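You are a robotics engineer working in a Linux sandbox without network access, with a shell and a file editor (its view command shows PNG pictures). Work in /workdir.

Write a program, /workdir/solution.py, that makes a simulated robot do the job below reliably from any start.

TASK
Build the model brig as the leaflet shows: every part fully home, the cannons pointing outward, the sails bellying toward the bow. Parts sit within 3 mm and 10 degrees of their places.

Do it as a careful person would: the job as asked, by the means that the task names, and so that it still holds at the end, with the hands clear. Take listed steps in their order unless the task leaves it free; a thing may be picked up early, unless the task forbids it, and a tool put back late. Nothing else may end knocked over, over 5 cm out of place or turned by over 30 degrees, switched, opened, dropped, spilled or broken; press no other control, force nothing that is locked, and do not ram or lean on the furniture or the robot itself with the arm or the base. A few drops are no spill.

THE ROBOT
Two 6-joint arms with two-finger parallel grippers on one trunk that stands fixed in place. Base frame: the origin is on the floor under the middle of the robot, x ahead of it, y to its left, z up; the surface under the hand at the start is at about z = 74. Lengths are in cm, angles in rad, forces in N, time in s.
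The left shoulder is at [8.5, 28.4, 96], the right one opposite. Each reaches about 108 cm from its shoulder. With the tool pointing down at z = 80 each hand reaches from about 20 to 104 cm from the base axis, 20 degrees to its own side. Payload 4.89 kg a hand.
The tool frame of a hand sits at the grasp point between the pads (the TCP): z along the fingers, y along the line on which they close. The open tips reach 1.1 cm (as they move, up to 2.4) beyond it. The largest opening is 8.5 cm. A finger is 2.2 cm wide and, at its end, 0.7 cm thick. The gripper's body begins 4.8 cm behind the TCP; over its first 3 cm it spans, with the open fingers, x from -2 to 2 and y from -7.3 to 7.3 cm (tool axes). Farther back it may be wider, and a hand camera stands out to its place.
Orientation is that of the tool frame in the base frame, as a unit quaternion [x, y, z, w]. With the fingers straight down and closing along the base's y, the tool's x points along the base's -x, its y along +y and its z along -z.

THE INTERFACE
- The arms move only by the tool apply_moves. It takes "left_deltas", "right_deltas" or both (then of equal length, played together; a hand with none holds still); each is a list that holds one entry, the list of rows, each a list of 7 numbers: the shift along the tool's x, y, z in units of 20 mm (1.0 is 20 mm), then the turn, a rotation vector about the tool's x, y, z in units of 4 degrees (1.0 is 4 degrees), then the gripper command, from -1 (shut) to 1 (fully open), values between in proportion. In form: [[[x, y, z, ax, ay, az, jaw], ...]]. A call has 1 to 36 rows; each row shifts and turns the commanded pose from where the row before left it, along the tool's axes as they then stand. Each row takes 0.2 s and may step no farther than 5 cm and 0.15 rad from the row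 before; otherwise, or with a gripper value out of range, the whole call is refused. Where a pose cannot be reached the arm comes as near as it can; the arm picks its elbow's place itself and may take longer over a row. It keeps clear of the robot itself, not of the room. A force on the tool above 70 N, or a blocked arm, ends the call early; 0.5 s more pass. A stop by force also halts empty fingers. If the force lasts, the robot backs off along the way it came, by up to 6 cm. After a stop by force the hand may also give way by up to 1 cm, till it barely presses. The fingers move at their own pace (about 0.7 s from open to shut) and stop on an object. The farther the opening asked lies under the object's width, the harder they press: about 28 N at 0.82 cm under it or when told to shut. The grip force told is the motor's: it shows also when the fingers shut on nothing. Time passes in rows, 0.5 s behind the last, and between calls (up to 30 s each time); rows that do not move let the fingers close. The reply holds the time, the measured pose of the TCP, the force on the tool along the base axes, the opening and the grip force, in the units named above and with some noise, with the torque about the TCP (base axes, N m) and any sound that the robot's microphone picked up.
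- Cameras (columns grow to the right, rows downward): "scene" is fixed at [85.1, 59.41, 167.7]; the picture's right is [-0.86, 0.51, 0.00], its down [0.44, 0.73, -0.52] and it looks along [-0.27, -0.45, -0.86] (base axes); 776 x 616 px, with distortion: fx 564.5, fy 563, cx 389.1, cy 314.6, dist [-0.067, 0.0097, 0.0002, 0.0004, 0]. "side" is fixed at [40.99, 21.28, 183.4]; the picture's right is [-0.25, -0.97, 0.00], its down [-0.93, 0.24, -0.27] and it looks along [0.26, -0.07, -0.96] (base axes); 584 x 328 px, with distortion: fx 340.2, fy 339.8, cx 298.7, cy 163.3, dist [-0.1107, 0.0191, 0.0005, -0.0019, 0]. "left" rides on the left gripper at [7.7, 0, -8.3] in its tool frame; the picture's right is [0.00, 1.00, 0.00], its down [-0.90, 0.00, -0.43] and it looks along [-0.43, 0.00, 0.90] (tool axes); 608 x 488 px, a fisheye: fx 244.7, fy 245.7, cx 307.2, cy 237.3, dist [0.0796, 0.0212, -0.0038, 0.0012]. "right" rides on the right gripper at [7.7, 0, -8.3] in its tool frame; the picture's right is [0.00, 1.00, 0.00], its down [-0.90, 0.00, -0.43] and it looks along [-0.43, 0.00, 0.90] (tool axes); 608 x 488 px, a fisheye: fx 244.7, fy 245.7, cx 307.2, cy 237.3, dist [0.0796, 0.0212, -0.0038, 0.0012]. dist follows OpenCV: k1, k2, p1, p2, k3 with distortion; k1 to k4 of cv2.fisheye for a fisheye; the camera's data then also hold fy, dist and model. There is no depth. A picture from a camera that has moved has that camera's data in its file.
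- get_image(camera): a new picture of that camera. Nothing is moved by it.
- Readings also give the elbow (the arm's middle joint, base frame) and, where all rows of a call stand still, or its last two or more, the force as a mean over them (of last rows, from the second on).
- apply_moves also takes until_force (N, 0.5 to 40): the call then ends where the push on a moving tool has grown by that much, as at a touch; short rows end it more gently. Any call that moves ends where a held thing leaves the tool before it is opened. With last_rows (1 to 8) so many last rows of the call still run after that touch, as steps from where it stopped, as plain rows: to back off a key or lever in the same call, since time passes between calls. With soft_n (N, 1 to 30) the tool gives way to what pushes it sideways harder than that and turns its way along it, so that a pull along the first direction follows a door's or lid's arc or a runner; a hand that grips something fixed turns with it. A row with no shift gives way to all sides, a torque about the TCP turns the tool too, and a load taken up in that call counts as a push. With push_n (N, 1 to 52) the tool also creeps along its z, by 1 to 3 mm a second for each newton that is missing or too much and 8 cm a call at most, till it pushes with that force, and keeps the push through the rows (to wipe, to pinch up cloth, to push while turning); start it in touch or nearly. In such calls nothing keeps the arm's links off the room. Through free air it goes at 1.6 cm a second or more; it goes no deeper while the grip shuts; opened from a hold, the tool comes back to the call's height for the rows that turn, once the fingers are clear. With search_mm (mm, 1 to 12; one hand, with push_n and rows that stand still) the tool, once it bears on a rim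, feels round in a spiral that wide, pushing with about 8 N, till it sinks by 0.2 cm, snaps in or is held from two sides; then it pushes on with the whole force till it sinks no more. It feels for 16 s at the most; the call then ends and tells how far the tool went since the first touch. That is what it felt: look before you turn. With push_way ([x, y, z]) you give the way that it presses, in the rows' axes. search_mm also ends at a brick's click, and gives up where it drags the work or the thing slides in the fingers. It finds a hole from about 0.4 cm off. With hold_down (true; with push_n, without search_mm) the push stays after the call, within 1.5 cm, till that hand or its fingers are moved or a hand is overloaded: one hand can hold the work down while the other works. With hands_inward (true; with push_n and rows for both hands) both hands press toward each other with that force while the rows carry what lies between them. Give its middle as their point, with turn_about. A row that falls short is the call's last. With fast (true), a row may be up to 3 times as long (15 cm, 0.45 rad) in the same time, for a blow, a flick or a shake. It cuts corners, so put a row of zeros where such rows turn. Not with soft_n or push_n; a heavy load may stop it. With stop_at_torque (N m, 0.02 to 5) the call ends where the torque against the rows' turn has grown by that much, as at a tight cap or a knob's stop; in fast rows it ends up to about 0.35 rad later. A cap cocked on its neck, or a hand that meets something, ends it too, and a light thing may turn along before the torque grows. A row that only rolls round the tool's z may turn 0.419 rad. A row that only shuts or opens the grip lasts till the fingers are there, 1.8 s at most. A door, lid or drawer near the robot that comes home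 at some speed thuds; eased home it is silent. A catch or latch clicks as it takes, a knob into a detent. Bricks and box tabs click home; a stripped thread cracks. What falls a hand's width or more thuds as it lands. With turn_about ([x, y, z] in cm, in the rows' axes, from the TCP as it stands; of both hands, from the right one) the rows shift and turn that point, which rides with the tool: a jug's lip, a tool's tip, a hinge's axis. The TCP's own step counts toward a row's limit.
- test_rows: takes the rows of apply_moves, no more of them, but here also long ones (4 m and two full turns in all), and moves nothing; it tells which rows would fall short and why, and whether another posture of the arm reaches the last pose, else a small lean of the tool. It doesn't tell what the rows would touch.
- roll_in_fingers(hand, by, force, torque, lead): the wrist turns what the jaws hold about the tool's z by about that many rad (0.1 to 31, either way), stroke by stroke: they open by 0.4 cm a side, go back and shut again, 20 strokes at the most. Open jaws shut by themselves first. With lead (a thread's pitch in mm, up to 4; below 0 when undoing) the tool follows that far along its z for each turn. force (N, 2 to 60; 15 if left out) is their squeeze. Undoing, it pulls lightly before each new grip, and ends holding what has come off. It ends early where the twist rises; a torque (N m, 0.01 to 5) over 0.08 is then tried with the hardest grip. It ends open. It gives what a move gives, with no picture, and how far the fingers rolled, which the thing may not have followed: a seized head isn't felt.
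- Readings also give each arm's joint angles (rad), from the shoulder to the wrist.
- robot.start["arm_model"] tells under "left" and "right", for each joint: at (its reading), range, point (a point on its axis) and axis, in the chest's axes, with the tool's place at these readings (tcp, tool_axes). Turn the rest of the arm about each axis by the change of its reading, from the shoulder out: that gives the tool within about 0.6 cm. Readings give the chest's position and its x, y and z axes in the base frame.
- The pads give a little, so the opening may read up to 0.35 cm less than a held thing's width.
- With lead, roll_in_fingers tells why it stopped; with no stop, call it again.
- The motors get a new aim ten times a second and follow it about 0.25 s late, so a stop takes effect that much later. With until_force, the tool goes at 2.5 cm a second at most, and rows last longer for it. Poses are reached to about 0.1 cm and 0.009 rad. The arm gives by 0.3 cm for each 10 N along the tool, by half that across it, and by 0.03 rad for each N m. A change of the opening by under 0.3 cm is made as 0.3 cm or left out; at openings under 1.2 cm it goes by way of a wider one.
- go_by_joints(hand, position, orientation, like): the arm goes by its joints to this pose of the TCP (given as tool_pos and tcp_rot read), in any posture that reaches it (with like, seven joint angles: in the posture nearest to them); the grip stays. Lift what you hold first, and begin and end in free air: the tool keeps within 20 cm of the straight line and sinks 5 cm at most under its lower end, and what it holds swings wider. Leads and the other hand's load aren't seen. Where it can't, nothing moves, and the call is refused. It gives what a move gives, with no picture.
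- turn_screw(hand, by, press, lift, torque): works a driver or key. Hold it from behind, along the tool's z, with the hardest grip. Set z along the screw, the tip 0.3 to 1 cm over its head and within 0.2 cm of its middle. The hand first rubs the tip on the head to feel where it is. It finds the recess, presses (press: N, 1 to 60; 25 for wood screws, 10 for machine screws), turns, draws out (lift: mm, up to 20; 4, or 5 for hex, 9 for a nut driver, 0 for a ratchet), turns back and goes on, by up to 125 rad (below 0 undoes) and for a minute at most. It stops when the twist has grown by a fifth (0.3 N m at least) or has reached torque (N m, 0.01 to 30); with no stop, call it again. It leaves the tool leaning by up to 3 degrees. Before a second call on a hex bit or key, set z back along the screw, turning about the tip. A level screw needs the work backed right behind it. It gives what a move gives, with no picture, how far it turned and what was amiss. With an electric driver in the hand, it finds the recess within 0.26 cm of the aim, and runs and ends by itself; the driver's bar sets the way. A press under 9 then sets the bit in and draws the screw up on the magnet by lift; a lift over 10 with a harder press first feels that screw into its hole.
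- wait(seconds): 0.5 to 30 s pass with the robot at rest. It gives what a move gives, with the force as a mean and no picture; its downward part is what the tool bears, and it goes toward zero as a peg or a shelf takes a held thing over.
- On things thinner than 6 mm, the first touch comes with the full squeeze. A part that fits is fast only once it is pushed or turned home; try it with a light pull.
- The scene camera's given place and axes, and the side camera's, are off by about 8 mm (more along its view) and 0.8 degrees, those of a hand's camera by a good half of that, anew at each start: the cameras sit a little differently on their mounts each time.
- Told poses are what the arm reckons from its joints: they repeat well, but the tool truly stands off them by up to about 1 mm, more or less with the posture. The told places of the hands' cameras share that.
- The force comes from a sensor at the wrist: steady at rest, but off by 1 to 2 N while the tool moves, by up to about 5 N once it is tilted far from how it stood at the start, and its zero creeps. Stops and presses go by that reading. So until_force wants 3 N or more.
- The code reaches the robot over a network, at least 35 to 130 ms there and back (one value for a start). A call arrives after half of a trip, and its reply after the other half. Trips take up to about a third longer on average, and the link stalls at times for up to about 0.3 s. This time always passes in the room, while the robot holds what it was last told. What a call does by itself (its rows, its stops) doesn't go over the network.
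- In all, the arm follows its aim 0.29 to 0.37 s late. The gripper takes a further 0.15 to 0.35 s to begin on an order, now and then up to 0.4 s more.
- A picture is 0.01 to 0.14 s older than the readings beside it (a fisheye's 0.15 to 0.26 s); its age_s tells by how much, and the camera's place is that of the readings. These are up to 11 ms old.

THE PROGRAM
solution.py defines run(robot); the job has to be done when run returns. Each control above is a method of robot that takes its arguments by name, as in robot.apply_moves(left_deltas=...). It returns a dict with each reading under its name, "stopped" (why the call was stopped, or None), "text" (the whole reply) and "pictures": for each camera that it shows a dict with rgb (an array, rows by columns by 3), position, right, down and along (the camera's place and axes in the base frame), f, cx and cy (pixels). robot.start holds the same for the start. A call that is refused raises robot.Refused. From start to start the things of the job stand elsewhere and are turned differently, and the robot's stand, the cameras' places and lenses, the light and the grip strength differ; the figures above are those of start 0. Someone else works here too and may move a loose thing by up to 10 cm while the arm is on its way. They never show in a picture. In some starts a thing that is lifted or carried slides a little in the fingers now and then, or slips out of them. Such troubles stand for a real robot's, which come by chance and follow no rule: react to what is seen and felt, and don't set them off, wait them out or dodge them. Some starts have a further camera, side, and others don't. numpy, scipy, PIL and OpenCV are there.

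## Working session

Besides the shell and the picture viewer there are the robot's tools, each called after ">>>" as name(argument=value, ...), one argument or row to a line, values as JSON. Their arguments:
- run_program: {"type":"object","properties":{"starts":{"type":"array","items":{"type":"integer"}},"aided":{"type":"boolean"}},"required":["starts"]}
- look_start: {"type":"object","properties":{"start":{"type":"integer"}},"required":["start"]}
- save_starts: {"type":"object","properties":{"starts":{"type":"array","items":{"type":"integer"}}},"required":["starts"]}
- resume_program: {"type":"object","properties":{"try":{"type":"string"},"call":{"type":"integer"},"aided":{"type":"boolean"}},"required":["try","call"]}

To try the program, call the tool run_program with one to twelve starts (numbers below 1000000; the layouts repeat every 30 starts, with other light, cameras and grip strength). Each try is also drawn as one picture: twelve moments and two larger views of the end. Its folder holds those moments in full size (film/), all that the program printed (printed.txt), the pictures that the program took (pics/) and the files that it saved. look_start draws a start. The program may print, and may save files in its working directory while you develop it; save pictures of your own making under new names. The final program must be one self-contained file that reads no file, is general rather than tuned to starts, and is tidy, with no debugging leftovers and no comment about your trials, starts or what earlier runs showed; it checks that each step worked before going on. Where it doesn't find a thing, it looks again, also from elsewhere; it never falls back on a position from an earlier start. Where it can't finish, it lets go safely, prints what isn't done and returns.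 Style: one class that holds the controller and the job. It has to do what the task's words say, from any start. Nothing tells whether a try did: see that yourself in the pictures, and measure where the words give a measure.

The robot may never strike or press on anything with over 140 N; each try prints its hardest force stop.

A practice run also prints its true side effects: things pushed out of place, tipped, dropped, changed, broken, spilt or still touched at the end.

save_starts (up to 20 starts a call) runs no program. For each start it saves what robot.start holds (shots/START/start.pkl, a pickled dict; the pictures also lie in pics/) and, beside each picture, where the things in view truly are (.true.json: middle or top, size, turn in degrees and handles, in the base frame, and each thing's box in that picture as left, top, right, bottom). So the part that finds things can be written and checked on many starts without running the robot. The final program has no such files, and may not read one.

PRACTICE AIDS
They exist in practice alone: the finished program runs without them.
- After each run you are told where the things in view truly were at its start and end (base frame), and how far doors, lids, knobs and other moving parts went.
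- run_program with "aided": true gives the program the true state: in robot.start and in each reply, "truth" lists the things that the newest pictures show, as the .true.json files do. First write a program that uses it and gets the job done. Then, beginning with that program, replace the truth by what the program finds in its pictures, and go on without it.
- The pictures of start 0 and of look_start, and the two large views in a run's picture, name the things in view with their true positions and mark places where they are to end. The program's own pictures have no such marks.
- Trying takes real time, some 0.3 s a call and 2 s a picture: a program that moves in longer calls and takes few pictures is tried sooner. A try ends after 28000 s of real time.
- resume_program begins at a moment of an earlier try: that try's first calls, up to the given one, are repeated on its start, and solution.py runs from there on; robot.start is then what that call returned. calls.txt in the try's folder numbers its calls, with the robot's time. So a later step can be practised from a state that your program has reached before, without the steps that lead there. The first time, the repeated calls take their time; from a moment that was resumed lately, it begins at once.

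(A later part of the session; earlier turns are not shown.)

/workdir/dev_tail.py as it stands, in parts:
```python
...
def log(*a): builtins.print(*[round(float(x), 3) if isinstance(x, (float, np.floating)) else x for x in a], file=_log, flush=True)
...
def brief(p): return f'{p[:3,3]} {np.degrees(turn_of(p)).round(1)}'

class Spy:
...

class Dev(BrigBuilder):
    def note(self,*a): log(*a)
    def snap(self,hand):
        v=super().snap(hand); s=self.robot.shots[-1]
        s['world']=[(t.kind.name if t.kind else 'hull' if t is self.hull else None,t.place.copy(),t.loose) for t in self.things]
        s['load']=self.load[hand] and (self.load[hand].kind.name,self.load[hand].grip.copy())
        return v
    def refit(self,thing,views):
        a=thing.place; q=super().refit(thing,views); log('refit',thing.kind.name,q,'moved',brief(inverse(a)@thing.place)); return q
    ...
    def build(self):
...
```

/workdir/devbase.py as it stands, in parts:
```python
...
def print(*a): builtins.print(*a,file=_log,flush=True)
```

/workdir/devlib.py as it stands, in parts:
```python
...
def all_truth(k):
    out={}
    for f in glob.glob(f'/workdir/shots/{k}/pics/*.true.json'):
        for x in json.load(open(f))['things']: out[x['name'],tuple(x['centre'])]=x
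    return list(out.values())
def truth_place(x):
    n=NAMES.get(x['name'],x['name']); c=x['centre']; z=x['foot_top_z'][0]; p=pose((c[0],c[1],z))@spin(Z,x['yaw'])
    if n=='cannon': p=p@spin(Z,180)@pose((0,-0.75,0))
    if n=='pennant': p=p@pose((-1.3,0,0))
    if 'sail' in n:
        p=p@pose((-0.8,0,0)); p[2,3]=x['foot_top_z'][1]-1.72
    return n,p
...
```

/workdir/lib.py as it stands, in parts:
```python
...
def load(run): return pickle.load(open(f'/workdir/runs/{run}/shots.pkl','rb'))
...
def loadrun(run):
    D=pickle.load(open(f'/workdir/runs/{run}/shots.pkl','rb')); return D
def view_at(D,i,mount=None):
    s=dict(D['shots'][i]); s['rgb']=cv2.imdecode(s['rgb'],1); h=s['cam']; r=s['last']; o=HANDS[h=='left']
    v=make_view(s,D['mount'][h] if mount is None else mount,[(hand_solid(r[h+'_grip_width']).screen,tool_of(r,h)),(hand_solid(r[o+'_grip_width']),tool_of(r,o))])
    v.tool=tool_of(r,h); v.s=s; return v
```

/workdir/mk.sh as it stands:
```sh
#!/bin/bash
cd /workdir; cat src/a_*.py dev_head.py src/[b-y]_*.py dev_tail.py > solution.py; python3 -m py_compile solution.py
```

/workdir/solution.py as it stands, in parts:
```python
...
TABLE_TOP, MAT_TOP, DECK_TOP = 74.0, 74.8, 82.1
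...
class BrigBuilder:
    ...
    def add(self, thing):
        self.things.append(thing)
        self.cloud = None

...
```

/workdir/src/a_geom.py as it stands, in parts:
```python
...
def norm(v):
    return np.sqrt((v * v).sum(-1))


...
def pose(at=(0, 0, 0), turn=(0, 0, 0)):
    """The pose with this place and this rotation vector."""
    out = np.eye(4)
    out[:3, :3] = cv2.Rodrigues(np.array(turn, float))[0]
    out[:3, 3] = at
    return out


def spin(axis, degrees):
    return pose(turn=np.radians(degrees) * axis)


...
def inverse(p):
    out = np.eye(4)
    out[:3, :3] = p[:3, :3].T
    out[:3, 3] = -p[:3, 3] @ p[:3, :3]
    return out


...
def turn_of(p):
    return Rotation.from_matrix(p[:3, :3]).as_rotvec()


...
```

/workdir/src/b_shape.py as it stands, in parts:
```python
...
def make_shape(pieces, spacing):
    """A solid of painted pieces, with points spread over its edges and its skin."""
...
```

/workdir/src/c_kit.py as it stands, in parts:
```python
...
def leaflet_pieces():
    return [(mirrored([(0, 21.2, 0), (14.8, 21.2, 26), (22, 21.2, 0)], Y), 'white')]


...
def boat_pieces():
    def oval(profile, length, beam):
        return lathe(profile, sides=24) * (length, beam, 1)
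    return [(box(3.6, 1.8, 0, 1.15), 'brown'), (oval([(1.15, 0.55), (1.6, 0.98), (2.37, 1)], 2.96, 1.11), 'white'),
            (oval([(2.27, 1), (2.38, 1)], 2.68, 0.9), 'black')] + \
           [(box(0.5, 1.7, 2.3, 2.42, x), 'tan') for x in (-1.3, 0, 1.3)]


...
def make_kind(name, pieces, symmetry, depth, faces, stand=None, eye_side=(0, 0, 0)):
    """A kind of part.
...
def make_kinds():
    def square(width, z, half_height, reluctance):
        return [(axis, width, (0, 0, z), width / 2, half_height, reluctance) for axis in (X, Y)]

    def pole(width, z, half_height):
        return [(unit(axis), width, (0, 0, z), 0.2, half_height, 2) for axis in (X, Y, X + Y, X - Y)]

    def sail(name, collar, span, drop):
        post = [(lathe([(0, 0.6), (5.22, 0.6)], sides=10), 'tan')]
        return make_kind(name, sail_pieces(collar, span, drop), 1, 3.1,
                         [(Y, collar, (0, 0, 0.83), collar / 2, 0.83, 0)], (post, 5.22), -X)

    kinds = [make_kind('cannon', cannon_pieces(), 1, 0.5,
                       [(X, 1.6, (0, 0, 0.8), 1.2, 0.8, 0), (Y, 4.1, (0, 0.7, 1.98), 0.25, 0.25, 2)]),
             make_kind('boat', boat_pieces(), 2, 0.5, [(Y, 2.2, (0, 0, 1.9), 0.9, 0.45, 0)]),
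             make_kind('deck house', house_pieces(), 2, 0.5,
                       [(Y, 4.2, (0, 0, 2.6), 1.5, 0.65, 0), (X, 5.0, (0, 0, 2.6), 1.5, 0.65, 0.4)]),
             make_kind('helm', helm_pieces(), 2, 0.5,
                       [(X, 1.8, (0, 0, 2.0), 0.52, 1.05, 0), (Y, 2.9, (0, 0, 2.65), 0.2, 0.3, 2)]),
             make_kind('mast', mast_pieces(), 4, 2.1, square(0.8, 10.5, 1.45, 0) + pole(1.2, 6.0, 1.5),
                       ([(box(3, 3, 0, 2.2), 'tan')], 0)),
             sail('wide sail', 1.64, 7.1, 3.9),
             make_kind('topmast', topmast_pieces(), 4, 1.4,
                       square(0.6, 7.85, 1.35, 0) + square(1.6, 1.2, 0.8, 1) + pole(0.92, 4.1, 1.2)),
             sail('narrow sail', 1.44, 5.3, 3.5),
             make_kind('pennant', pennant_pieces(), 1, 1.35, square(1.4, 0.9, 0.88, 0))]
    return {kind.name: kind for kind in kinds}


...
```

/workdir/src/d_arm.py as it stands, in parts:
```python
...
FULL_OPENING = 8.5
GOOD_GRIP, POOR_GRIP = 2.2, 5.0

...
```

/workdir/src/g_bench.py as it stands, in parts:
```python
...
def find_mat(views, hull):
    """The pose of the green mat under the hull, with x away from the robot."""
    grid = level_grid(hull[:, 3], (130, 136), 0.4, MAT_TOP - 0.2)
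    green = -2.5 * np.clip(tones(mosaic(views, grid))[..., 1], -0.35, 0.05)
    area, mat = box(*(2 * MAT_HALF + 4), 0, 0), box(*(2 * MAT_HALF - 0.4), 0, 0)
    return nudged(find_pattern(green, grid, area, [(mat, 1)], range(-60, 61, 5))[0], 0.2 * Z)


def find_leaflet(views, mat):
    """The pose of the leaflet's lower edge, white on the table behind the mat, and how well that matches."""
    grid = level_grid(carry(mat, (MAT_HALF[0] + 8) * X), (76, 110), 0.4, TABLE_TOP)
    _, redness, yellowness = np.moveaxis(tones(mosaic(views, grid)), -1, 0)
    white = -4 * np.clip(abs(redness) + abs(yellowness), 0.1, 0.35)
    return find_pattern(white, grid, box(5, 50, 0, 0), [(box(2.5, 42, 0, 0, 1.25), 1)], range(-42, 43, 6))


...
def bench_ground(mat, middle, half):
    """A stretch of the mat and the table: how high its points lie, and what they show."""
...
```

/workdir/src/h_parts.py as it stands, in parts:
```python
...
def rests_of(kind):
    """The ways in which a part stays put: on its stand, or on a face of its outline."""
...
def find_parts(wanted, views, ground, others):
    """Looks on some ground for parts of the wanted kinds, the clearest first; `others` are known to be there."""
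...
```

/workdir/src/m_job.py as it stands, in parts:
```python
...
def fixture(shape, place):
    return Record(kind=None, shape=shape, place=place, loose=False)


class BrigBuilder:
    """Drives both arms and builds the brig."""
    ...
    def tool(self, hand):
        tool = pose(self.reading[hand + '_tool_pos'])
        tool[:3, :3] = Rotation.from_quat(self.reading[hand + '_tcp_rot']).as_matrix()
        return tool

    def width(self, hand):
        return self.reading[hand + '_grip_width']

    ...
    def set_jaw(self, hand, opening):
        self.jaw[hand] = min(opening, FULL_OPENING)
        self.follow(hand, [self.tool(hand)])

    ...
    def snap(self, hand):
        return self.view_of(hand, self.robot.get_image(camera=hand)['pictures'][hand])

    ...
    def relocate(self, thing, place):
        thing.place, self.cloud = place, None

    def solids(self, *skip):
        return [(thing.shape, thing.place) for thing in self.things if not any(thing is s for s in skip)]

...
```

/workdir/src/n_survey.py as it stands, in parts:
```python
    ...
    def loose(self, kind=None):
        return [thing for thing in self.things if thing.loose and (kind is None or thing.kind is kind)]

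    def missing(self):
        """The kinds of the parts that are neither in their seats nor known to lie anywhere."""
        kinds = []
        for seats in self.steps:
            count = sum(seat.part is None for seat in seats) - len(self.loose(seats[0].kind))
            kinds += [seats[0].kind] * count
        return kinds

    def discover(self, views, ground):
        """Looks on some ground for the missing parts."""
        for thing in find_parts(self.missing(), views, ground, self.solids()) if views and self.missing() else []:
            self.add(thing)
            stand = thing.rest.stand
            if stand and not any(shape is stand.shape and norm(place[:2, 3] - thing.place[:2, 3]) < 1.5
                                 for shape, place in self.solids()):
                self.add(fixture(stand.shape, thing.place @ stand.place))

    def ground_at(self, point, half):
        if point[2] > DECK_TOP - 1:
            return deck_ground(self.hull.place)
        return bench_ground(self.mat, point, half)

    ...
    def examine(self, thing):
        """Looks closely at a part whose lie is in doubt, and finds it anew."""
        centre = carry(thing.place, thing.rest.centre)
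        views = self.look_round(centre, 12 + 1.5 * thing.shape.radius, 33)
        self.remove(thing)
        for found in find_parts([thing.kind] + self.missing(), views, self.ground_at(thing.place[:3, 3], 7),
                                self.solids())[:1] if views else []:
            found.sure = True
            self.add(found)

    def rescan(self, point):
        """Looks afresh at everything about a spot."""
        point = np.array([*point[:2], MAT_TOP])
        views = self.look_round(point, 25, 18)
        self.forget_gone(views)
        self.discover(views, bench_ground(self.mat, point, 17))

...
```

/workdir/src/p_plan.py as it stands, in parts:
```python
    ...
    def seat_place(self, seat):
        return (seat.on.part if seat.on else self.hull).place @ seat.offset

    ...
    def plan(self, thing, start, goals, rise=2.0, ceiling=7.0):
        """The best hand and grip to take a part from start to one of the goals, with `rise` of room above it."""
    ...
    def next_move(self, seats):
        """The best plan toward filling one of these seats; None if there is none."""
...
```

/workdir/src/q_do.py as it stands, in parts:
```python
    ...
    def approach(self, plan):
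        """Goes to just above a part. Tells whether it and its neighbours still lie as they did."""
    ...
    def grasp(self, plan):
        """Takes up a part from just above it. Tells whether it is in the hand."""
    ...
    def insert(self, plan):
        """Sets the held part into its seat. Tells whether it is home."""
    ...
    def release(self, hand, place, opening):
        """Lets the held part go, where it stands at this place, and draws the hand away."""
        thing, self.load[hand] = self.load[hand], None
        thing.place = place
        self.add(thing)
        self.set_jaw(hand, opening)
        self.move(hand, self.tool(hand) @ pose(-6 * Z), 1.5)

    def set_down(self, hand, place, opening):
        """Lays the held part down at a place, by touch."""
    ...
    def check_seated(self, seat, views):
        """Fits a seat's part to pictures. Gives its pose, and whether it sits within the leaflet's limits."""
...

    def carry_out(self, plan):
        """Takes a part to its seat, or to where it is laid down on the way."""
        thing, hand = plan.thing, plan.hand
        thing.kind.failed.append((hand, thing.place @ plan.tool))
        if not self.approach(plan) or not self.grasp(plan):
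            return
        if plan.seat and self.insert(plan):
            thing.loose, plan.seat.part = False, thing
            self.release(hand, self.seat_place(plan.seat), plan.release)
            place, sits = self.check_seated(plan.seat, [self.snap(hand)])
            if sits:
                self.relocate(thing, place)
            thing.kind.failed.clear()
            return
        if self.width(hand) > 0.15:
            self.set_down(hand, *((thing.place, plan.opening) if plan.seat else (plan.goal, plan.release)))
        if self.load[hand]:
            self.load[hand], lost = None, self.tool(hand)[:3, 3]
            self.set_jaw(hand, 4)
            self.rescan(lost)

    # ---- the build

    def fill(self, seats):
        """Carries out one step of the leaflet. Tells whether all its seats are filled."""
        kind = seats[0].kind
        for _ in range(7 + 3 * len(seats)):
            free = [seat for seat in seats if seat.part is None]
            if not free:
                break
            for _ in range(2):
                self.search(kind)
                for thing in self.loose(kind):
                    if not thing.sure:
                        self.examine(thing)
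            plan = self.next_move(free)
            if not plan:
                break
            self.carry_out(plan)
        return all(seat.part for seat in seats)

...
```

```bash
cd /workdir && python3 - <<'E'
s=open('src/n_survey.py').read()
a=s.index('    def discover('); b=s.index('    def ground_at')
s=s[:a]+'''    def discover(self, views, ground):
        """Looks on some ground for the missing parts. Gives those found."""
        found = find_parts(self.missing(), views, ground, self.solids()) if views and self.missing() else []
        for thing in found:
            self.add(thing)
            stand = thing.rest.stand
            if stand and not any(shape is stand.shape and norm(place[:2, 3] - thing.place[:2, 3]) < 1.5
                                 for shape, place in self.solids()):
                self.add(fixture(stand.shape, thing.place @ stand.place))
        return found

'''+s[b:]
a=s.index("        for found in find_parts([thing.kind]"); b=s.index('    def rescan')
s=s[:a]+'''        found = self.discover(views, self.ground_at(thing.place[:3, 3], 7))
        for other in found:
            other.sure = True
        if not any(other.kind is thing.kind for other in found):
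            self.rescan(centre)

'''+s[b:]
open('src/n_survey.py','w').write(s)
s=open('src/q_do.py').read()
a=s.index('    def carry_out('); b=s.index('    # ---- the build')
s=s[:a]+'''    def carry_out(self, plan):
        """Takes a part to its seat, or to where it is laid down on the way. Tells whether that worked."""
        thing, hand = plan.thing, plan.hand
        if not self.approach(plan) or not self.grasp(plan):
            return False
        if plan.seat and self.insert(plan):
            thing.loose, plan.seat.part = False, thing
            self.release(hand, self.seat_place(plan.seat), plan.release)
            place, sits = self.check_seated(plan.seat, [self.snap(hand)])
            if sits:
                self.relocate(thing, place)
            return True
        if self.width(hand) > 0.15:
            self.set_down(hand, *((thing.place, plan.opening) if plan.seat else (plan.goal, plan.release)))
        if self.load[hand]:
            self.load[hand], lost = None, self.tool(hand)[:3, 3]
            self.set_jaw(hand, 4)
            self.rescan(lost)
        return not plan.seat

'''+s[b:]
s=s.replace('''            self.carry_out(plan)
''','''            tried = plan.hand, plan.thing.place @ plan.tool
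            kind.failed = [] if self.carry_out(plan) else kind.failed + [tried]
''')
open('src/q_do.py','w').write(s)
E
cat > t9.py <<'E'
from devlib import *
import lib, os
def tilt(p): return round(float(np.degrees(np.arccos(np.clip(-p[2,2],-1,1)))))
for r in sys.argv[1:]:
    b=BrigBuilder(Record(start={})); 
    if r.isdigit():
        tr=all_truth(int(r)); m=[x for x in tr if x['name']=='thick mast']; x0=m[0]['centre'][0]-6; y0=max(x['centre'][1] for x in m)+33.6
        b.hull.place=pose((x0,y0,DECK_TOP))@spin(Z,-90); b.add(b.hull); b.mat=pose((x0-5,y0-2,MAT_TOP)); b.add(fixture(make_shape(leaflet_pieces(),1.2),pose((x0+15,y0,74))))
        for x in tr:
            n,p=truth_place(x); k=b.kinds[n]
            if x['tilt']>10: continue
            rest=[q for q in rests_of(k) if q.place[2,2]>0.99][-1]
            b.add(Record(kind=k,shape=k.shape,place=p,loose=True,rest=rest))
            if k.stand: b.add(fixture(k.stand.shape,p@k.stand.place))
    else:
        D=loadrun(r); b.hull.place=D['hull']; b.add(b.hull); V=[view_at(D,i) for i in range(20)]
        b.mat=find_mat(V,b.hull.place); b.add(fixture(make_shape(leaflet_pieces(),1.2),find_leaflet(V,b.mat)[0]))
        b.discover(V,bench_ground(b.mat,b.mat[:3,3],MAT_HALF+13))
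    out=[]; T=time.process_time()
    for seats in b.steps:
        for _ in range(12):
            free=[s for s in seats if s.part is None]
            if not free: break
            if not b.loose(seats[0].kind): 
                free[0].part=Record(place=b.seat_place(free[0])); continue
            t=time.process_time(); p=b.next_move(free); t=time.process_time()-t
            if not p: out.append(f'NOPLAN {seats[0].kind.name} {[x.place[:3,3].round(1) for x in b.loose(seats[0].kind)]} {t:.0f}s'); [setattr(s,'part',Record(place=b.seat_place(s))) for s in free]; break
            x=p.thing
            if not p.seat or p.cost>1.8 or t>3: out.append(f"{x.kind.name}{'' if p.seat else ' RELAY'} {p.hand[0]} c{p.cost:.1f} w{p.width} up{x.place[2,2]:.1f}->{p.goal[2,2]:.1f} t{tilt(x.place@p.tool)}/{tilt(p.goal@p.tool)} {t:.0f}s")
            b.relocate(x,p.goal)
            if p.seat: p.seat.part=x; x.loose=False
    print(r,f'cpu {time.process_time()-T:.0f}:',' | '.join(out),flush=True)
E
(python3 t9.py $(cd runs; ls -d 012_* | head -6) 0 1 2 7 8 9 10 11 13 > v/o1.txt 2>&1 &  python3 t9.py $(cd runs; ls -d 012_* | tail -6) 16 18 19 21 22 24 25 27 29 > v/o2.txt 2>&1; wait); cat v/o1.txt v/o2.txt
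```

```text
012_start33 cpu 34: cannon RELAY l c2.1 w4.1 up1.0->1.0 t0/0 4s | NOPLAN boat [array([71.4,  5.9, 74.8])] 18s | narrow sail l c2.2 w1.44 up1.0->1.0 t3/0 0s | pennant RELAY r c0.4 w1.4 up0.0->0.0 t3/0 5s | pennant RELAY l c2.8 w1.4 up0.0->1.0 t60/30 1s
012_start34 cpu 8: topmast RELAY r c1.9 w1.6 up-0.2->-0.2 t9/11 3s | topmast l c4.2 w1.6 up-0.2->1.0 t39/60 3s | narrow sail l c2.1 w1.44 up1.0->1.0 t1/0 0s
012_start35 cpu 7: cannon r c2.1 w4.1 up1.0->1.0 t0/0 1s | helm RELAY r c4.1 w2.9 up0.0->1.0 t60/30 2s
012_start36 cpu 19: cannon RELAY l c1.8 w1.6 up1.0->1.0 t30/30 4s | boat RELAY l c2.5 w2.2 up1.0->1.0 t45/45 7s | narrow sail r c1.9 w1.44 up1.0->1.0 t12/15 0s
012_start42 cpu 3: 
012_start44 cpu 15: pennant RELAY r c1.4 w1.4 up0.0->0.0 t15/15 9s | pennant RELAY l c2.8 w1.4 up0.0->1.0 t60/30 3s
0 cpu 7: cannon l c2.1 w4.1 up1.0->1.0 t0/0 1s
1 cpu 10: cannon l c2.1 w4.1 up1.0->1.0 t0/0 1s | narrow sail l c2.0 w1.44 up1.0->1.0 t0/0 0s
2 cpu 3: 
7 cpu 36: cannon l c2.1 w4.1 up1.0->1.0 t0/0 2s | NOPLAN boat [array([61.6,  2.6, 74.8])] 27s
8 cpu 4: 
9 cpu 21: cannon l c0.7 w1.6 up1.0->1.0 t0/0 4s | cannon r c0.7 w1.6 up1.0->1.0 t0/0 6s | cannon l c1.6 w1.6 up1.0->1.0 t15/15 3s | cannon RELAY r c2.4 w4.1 up1.0->1.0 t15/15 6s | narrow sail l c2.3 w1.44 up1.0->1.0 t0/0 0s
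10 cpu 5: narrow sail l c2.0 w1.44 up1.0->1.0 t0/0 0s
11 cpu 3: 
13 cpu 12: cannon l c2.2 w4.1 up1.0->1.0 t0/0 1s | cannon RELAY l c2.3 w4.1 up1.0->1.0 t0/0 5s
012_start45 cpu 7: cannon RELAY l c4.1 w4.1 up0.0->1.0 t59/30 2s
012_start47 cpu 14: cannon RELAY l c2.8 w4.1 up-0.1->0.0 t11/15 10s | cannon RELAY l c3.9 w4.1 up0.0->1.0 t60/30 1s
012_start50 cpu 10: cannon RELAY l c1.7 w1.6 up1.0->1.0 t29/30 2s | topmast RELAY r c1.8 w1.6 up-0.1->-0.2 t8/11 2s | topmast r c4.3 w1.6 up-0.2->1.0 t39/60 3s | narrow sail l c2.0 w1.44 up1.0->1.0 t2/0 0s
012_start53 cpu 4: helm RELAY r c4.1 w2.9 up0.0->1.0 t60/30 2s
012_start56 cpu 2: 
012_start58 cpu 3: 
16 cpu 50: cannon RELAY l c1.0 w1.6 up1.0->1.0 t0/0 4s | deck house RELAY l c0.4 w4.2 up1.0->1.0 t0/0 18s | NOPLAN boat [array([69.4,  2. , 74.8])] 24s
18 cpu 4: 
19 cpu 5: cannon l c2.1 w4.1 up1.0->1.0 t0/0 0s | narrow sail l c2.0 w1.44 up1.0->1.0 t0/0 0s
21 cpu 2: narrow sail l c2.0 w1.44 up1.0->1.0 t0/0 0s
22 cpu 13: cannon RELAY l c2.1 w4.1 up1.0->1.0 t0/0 6s
24 cpu 18: cannon l c0.6 w1.6 up1.0->1.0 t0/0 4s | cannon l c0.8 w1.6 up1.0->1.0 t0/0 3s | cannon l c2.1 w4.1 up1.0->1.0 t0/0 5s | cannon RELAY l c1.8 w1.6 up1.0->1.0 t30/30 5s | narrow sail l c2.1 w1.44 up1.0->1.0 t0/0 0s
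25 cpu 12: cannon l c0.8 w1.6 up1.0->1.0 t0/0 3s | cannon l c2.1 w4.1 up1.0->1.0 t0/0 3s
27 cpu 12: cannon RELAY l c2.3 w4.1 up1.0->1.0 t0/0 5s
29 cpu 8: 
```

```bash
cd /workdir && python3 - <<'E'
s=open('src/c_kit.py').read()
s=s.replace("0.25, 0.25, 2)","0.25, 0.25, 2.7)").replace("0.2, 0.3, 2)","0.2, 0.3, 2.7)").replace("0.2, half_height, 2)","0.2, half_height, 1.5)")
s=s.replace("make_kind('boat', boat_pieces(), 2, 0.5, [(Y, 2.2, (0, 0, 1.9), 0.9, 0.45, 0)]),","make_kind('boat', boat_pieces(), 2, 0.5,\n                       [(Y, 2.2, (0, 0, 1.9), 0.9, 0.45, 0), (X, 5.9, (0, 0, 1.95), 0.25, 0.4, 2.7)]),")
open('src/c_kit.py','w').write(s)
s=open('src/d_arm.py').read().replace("2.2, 5.0","2.6, 5.5"); open('src/d_arm.py','w').write(s)
E
python3 t9.py 7 16 > v/o1.txt & python3 -m cProfile -s tottime t9.py 012_start34 012_start33 | grep -v '^$' | head -22 | cut -c1-260; wait; cat v/o1.txt
```

```text
012_start34 cpu 4: topmast RELAY r c1.8 w0.92 up-0.2->-0.2 t7/9 1s | topmast l c2.5 w0.6 up-0.2->1.0 t54/45 0s | narrow sail l c2.1 w1.44 up1.0->1.0 t1/0 0s
012_start33 cpu 28: cannon RELAY l c2.8 w4.1 up1.0->1.0 t0/0 5s | boat RELAY l c2.8 w5.9 up1.0->1.0 t0/0 8s | narrow sail l c2.2 w1.44 up1.0->1.0 t3/0 0s | pennant RELAY r c0.4 w1.4 up0.0->0.0 t3/0 5s | pennant RELAY l c2.8 w1.4 up0.0->1.0 t60/30 2s
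         23258990 function calls (23203895 primitive calls) in 65.001 seconds
   Ordered by: internal time
   ncalls  tottime  percall  cumtime  percall filename:lineno(function)
     2001    7.088    0.004   20.479    0.010 <string>:794(rate)
   905671    6.290    0.000    6.290    0.000 {method 'reduce' of 'numpy.ufunc' objects}
    22785    6.062    0.000    6.751    0.000 <string>:770(read_chart)
    10945    4.998    0.000    6.577    0.001 <string>:206(shown_areas)
    10052    4.016    0.000    9.784    0.001 <string>:1056(room)
    39758    3.964    0.000   10.636    0.000 <string>:133(hides)
    20038    2.842    0.000    2.842    0.000 {method 'reduceat' of 'numpy.ufunc' objects}
    95231    2.495    0.000    7.091    0.000 <string>:395(arm_posture)
   140404    1.713    0.000    5.563    0.000 numeric.py:1556(cross)
    13991    1.469    0.000    1.469    0.000 <string>:495(project)
   846301    1.397    0.000    2.189    0.000 numeric.py:1420(normalize_axis_tuple)
   100125    1.251    0.000    1.251    0.000 <string>:64(carry)
      348    1.136    0.003    1.136    0.003 {matchTemplate}
   494746    1.007    0.000    3.938    0.000 <string>:24(norm)
   422878    0.917    0.000    3.507    0.000 numeric.py:1482(moveaxis)
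    10192    0.773    0.000    1.508    0.000 <string>:127(distance)
    12172    0.689    0.000    1.251    0.000 <string>:708(over_mat)
7 cpu 27: cannon RELAY l c2.8 w4.1 up1.0->1.0 t0/0 8s | boat RELAY l c2.8 w5.9 up1.0->1.0 t0/0 10s
16 cpu 16: cannon RELAY l c1.0 w1.6 up1.0->1.0 t0/0 4s | boat RELAY l c2.8 w5.9 up1.0->1.0 t0/0 8s
```

```bash
cd /workdir && python3 - <<'E'
s=open('dev_tail.py').read()
a=s.index('class Dev(')
s=s[:a]+'''def show(x): return brief(x) if isinstance(x,np.ndarray) and x.shape==(4,4) else x
def about(t): return f'{t.kind.name} {brief(t.place)} up {t.place[2,2]:.2f} sc {t.score:.0f} sh {t.share:.2f} {"sure" if t.sure else "UNSURE"}'
class Dev(BrigBuilder):
    def note(self,*a): log(*map(show,a))
    def snap(self,hand):
        v=super().snap(hand); s=self.robot.shots[-1]
        s['world']=[(t.kind.name if t.kind else 'hull' if t is self.hull else None,t.place.copy(),t.loose) for t in self.things]
        s['load']=self.load[hand] and (self.load[hand].kind.name,self.load[hand].grip.copy())
        return v
    def refit_load(self,hand,view):
        a=self.load[hand].grip; q=super().refit_load(hand,view); b=self.load[hand].grip
        log('refit_load',q,'shift',b[:3,3]-a[:3,3],'turn',np.degrees(turn_of(b@inverse(a)))); return q
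    def discover(self,views,ground):
        m=[k.name for k in self.missing()]; f=super().discover(views,ground); log('DISCOVER',len(views),'views, missing',m if len(m)<9 else len(m),'cpu',time.process_time())
        for t in f: log('   found',about(t))
        return f
    def forget_gone(self,views):
        g=super().forget_gone(views)
        if g: log('GONE',g)
        return g
    def carry_out(self,p):
        x=p.thing; log('=====',x.kind.name,'SEAT' if p.seat else 'RELAY',brief(x.place),p.hand,'cost',p.cost,'w',p.width,p.opening,p.release,'tool',brief(p.tool),'cpu',time.process_time())
        ok=super().carry_out(p)
        if not ok: log('FAILED',x.kind.name)
        return ok
    def route(self,hand,goal):
        r=super().route(hand,goal)
        if not r: log('NO ROUTE',hand,brief(goal))
        return r
for _n in ('examine','rescan','sweep','refind_ship','set_down'):
    def _f(self,*a,_n=_n,**k): log(_n.upper()); return getattr(BrigBuilder,_n)(self,*a,**k)
    setattr(Dev,_n,_f)
def run(robot):
    spy=Spy(robot); d=Dev(spy)
    try: d.build()
    except Exception: log(traceback.format_exc()); raise
    finally:
        pickle.dump(dict(shots=spy.shots,mount=d.mount,hull=d.hull.place,mat=d.mat,truth=list(spy.truth.values())),open('shots.pkl','wb')); log('cpu',time.process_time())
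'''
open('dev_tail.py','w').write(s)
E
./mk.sh; cat sumlog.py
```

```text
import sys,re
for run in sys.argv[1:]:
    print('##',run); line=''
    for l in open(f'runs/{run}/log.txt'):
        l=l.rstrip()
        if l.startswith('====='):
            print(line); m=re.search(r'===== (\D+) \[.*\] (left|right) cost (\S+)',l); line=f'{m[1]} {m[2][0]} c{m[3]}:'
        elif not line: continue
        elif l.startswith('refit_load'): line+=' L'+re.sub(r'\s+',' ',l[11:]).replace('shift ','').replace('turn ','').replace('[ ','[')
        elif l.startswith('seat'): line+=' S'+re.sub(r'\s+',' ',l.split('shift')[1]).replace('turn ','').replace('[ ','[')
        elif l.startswith('refit'): line+=' R'+l.split(' moved')[0].split()[-1]
        elif l.startswith('home'): line+=' H'+l[5:9]
        elif l.startswith('  ['):
            if 'stopped' in l and 'as much as was asked' not in l and 'search' not in l: line+=' STOP'+l[l.index('stopped')+7:][:70]
        elif not l.startswith(('back','pulled','pushed','SOUND')): line+=' '+l.replace('gap after search','srch').replace('gap ','g')
    print(line)
```

>>> run_program(
  starts=[33,34,35,45],
  aided=true,
)

```text
start 33: the program ran to its end; ended at 13 s after 4 calls; force stops 0; side effects: none; picture: runs/013_start33/film.png
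truly, at the start (base frame, cm): ship cannon middle [57.1, 25.8, 75.3], turned 89.0 degrees; ship cannon middle [61.2, 11.1, 76.1], turned -80.0 degrees; ship cannon middle [65.7, 20.0, 76.1], turned -88.0 degrees; ship cannon middle [71.8, 13.1, 76.1], turned -2.0 degrees; deck house middle [59.3, 3.2, 76.7], turned -114.0 degrees; ship boat middle [71.4, 5.9, 76.0], turned -72.0 degrees; ship helm middle [69.7, -6.7, 76.8], turned -98.0 degrees; thick mast middle [86.0, -22.0, 80.9], turned -90.0 degrees; wide sail middle [83.0, 46.2, 78.9], turned -90.0 degrees; topmast middle [61.3, -22.6, 79.5], turned 127.0 degrees; narrow sail middle [67.0, 46.2, 79.1], turned -90.0 degrees; pennant middle [67.4, -32.5, 76.8], turned -89.0 degrees; thick mast middle [86.0, -29.0, 80.9], turned -90.0 degrees; wide sail middle [83.0, 38.7, 78.9], turned -90.0 degrees; topmast middle [74.3, -32.9, 79.5], turned -80.0 degrees; narrow sail middle [67.0, 38.7, 79.1], turned -90.0 degrees
truly, at the end (base frame, cm): ship cannon middle [57.1, 25.8, 75.3], turned 89.0 degrees; ship cannon middle [61.2, 11.1, 76.1], turned -80.0 degrees; ship cannon middle [65.7, 20.0, 76.1], turned -88.0 degrees; ship cannon middle [71.8, 13.1, 76.1], turned -2.0 degrees; deck house middle [59.3, 3.2, 76.7], turned -114.0 degrees; ship boat middle [71.4, 5.9, 76.0], turned -72.0 degrees; ship helm middle [69.7, -6.7, 76.8], turned -98.0 degrees; thick mast middle [86.0, -22.0, 80.9], turned -90.0 degrees; wide sail middle [83.0, 46.2, 78.9], turned -90.0 degrees; topmast middle [61.3, -22.6, 79.5], turned 127.0 degrees; narrow sail middle [67.0, 46.2, 79.1], turned -90.0 degrees; pennant middle [67.4, -32.5, 76.8], turned -89.0 degrees; thick mast middle [86.0, -29.0, 80.9], turned -90.0 degrees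; wide sail middle [83.0, 38.7, 78.9], turned -90.0 degrees; topmast middle [74.3, -32.9, 79.5], turned -80.0 degrees; narrow sail middle [67.0, 38.7, 79.1], turned -90.0 degrees
Not fitted: cannon, cannon, cannon, cannon, boat, deck house, helm, mast, mast, wide sail, wide sail, topmast, topmast, narrow sail, narrow sail, pennant, pennant

start 34: the program ran to its end; ended at 765 s after 403 calls; force stops 0; side effects: none; picture: runs/013_start34/film.png
truly, at the start (base frame, cm): ship cannon middle [46.9, 32.2, 75.3], turned 180.0 degrees; ship cannon middle [48.9, 11.8, 76.1], turned -102.0 degrees; ship cannon middle [55.7, 15.0, 76.1], turned -88.0 degrees; ship cannon middle [59.6, 11.6, 76.1], turned 82.0 degrees; deck house middle [51.7, -6.6, 76.7], turned 14.0 degrees; ship boat middle [55.4, 0.5, 76.0], turned -160.0 degrees; ship helm middle [57.1, -11.5, 76.8], turned -93.0 degrees; thick mast middle [76.0, -27.0, 80.9], turned -90.0 degrees; wide sail middle [73.0, 41.2, 78.9], turned -90.0 degrees; topmast middle [89.6, -27.7, 75.0], turned -93.0 degrees; narrow sail middle [57.0, 41.2, 79.1], turned -90.0 degrees; pennant middle [52.3, -36.5, 76.8], turned 108.0 degrees; thick mast middle [76.0, -34.0, 80.9], turned -90.0 degrees; wide sail middle [73.0, 33.7, 78.9], turned -90.0 degrees; topmast middle [63.7, -32.0, 79.5], turned -19.0 degrees; narrow sail middle [57.0, 33.7, 79.1], turned -90.0 degrees
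truly, at the end (base frame, cm): ship cannon middle [73.7, 1.0, 82.9], turned 91.0 degrees; ship cannon middle [66.3, 1.0, 82.9], turned -89.0 degrees; ship cannon middle [66.3, 9.5, 82.9], turned -90.0 degrees; ship cannon middle [73.7, 9.5, 82.9], turned 90.0 degrees; deck house middle [70.0, 18.3, 83.5], turned -90.0 degrees; ship boat middle [70.0, 5.3, 82.8], turned 90.0 degrees; ship helm middle [70.0, 23.4, 83.6], turned 90.0 degrees; thick mast middle [70.0, 13.3, 86.1], turned -90.0 degrees; wide sail middle [70.1, -4.4, 88.0], turned -90.0 degrees; topmast middle [70.0, 13.3, 95.6], turned -90.0 degrees; narrow sail middle [70.1, -4.4, 96.4], turned -90.0 degrees; pennant middle [70.1, -5.0, 101.0], turned -90.0 degrees; thick mast middle [70.0, -3.5, 86.1], turned -90.0 degrees; wide sail middle [70.0, 12.4, 88.0], turned -90.0 degrees; topmast middle [70.1, -3.6, 95.6], turned 0.0 degrees; narrow sail middle [70.1, 12.4, 96.4], turned -89.0 degrees
The brig is built.

start 35: the program ran to its end; ended at 780 s after 420 calls; force stops 0; side effects: none; picture: runs/013_start35/film.png
truly, at the start (base frame, cm): ship cannon middle [41.6, 9.6, 75.3], turned -169.0 degrees; ship cannon middle [45.1, 3.3, 76.1], turned -29.0 degrees; ship cannon middle [50.7, 5.0, 76.1], turned -88.0 degrees; ship cannon middle [55.9, 1.5, 76.1], turned -6.0 degrees; deck house middle [45.7, -25.3, 76.7], turned -11.0 degrees; ship boat middle [52.0, -11.3, 76.0], turned 177.0 degrees; ship helm middle [51.4, -52.8, 74.9], turned -103.0 degrees; thick mast middle [71.0, -37.0, 80.9], turned -90.0 degrees; wide sail middle [68.0, 31.2, 78.9], turned -90.0 degrees; topmast middle [47.8, -47.3, 79.5], turned -143.0 degrees; narrow sail middle [52.0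, 31.2, 79.1], turned -90.0 degrees; pennant middle [50.0, -33.9, 76.8], turned -166.0 degrees; thick mast middle [71.0, -44.0, 80.9], turned -90.0 degrees; wide sail middle [68.0, 23.7, 78.9], turned -90.0 degrees; topmast middle [59.2, -43.0, 79.5], turned -144.0 degrees; narrow sail middle [52.0, 23.7, 79.1], turned -90.0 degrees
truly, at the end (base frame, cm): ship cannon middle [68.7, -9.0, 82.9], turned 90.0 degrees; ship cannon middle [61.3, -8.9, 82.9], turned -90.0 degrees; ship cannon middle [61.4, -0.4, 82.9], turned -90.0 degrees; ship cannon middle [68.7, -0.4, 82.9], turned 90.0 degrees; deck house middle [65.0, 8.3, 83.5], turned 91.0 degrees; ship boat middle [65.0, -4.7, 82.8], turned -90.0 degrees; ship helm middle [65.0, 13.4, 83.6], turned 90.0 degrees; thick mast middle [65.0, -13.5, 86.1], turned -90.0 degrees; wide sail middle [65.1, 2.5, 88.0], turned -90.0 degrees; topmast middle [65.1, -13.5, 95.6], turned -180.0 degrees; narrow sail middle [65.1, -14.4, 96.4], turned -90.0 degrees; pennant middle [65.1, -15.0, 101.0], turned -90.0 degrees; thick mast middle [65.0, 3.3, 86.1], turned -90.0 degrees; wide sail middle [65.1, -14.3, 88.0], turned -90.0 degrees; topmast middle [65.0, 3.3, 95.6], turned -90.0 degrees; narrow sail middle [65.1, 2.4, 96.4], turned -90.0 degrees
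The brig is built.

start 45: the program ran to its end; ended at 760 s after 389 calls; force stops 0; side effects: none; picture: runs/013_start45/film.png
truly, at the start (base frame, cm): ship cannon middle [60.4, 0.5, 76.1], turned 90.0 degrees; ship cannon middle [69.9, 46.0, 74.8], turned -114.0 degrees; ship cannon middle [66.4, 6.3, 76.1], turned 44.0 degrees; ship cannon middle [60.7, 4.4, 76.1], turned -81.0 degrees; deck house middle [57.3, -18.6, 76.7], turned -142.0 degrees; ship boat middle [61.4, -5.2, 76.0], turned -128.0 degrees; ship helm middle [55.0, -5.0, 76.8], turned -106.0 degrees; thick mast middle [81.0, -32.0, 80.9], turned -90.0 degrees; wide sail middle [78.0, 36.2, 78.9], turned -90.0 degrees; topmast middle [64.5, -28.2, 79.5], turned -144.0 degrees; narrow sail middle [62.0, 36.2, 79.1], turned -90.0 degrees; pennant middle [75.3, -43.7, 76.8], turned -4.0 degrees; thick mast middle [81.0, -39.0, 80.9], turned -90.0 degrees; wide sail middle [78.0, 28.7, 78.9], turned -90.0 degrees; topmast middle [68.2, -34.7, 79.5], turned -114.0 degrees; narrow sail middle [62.0, 28.7, 79.1], turned -90.0 degrees
truly, at the end (base frame, cm): ship cannon middle [78.7, 4.5, 82.9], turned 90.0 degrees; ship cannon middle [71.3, -4.0, 82.9], turned -90.0 degrees; ship cannon middle [78.7, -4.0, 82.9], turned 90.0 degrees; ship cannon middle [71.3, 4.5, 82.9], turned -90.0 degrees; deck house middle [75.0, 13.3, 83.5], turned 90.0 degrees; ship boat middle [75.0, 0.3, 82.8], turned -89.0 degrees; ship helm middle [75.0, 18.4, 83.6], turned -90.0 degrees; thick mast middle [75.0, 8.3, 86.1], turned -90.0 degrees; wide sail middle [75.0, -9.4, 88.0], turned -90.0 degrees; topmast middle [75.0, 8.2, 95.6], turned -180.0 degrees; narrow sail middle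 [75.1, 7.3, 96.4], turned -90.0 degrees; pennant middle [75.1, -10.1, 101.0], turned -89.0 degrees; thick mast middle [75.0, -8.5, 86.1], turned -90.0 degrees; wide sail middle [75.0, 7.4, 88.0], turned -90.0 degrees; topmast middle [75.1, -8.6, 95.6], turned -90.0 degrees; narrow sail middle [75.1, -9.4, 96.4], turned -89.0 degrees
The brig is built.
```

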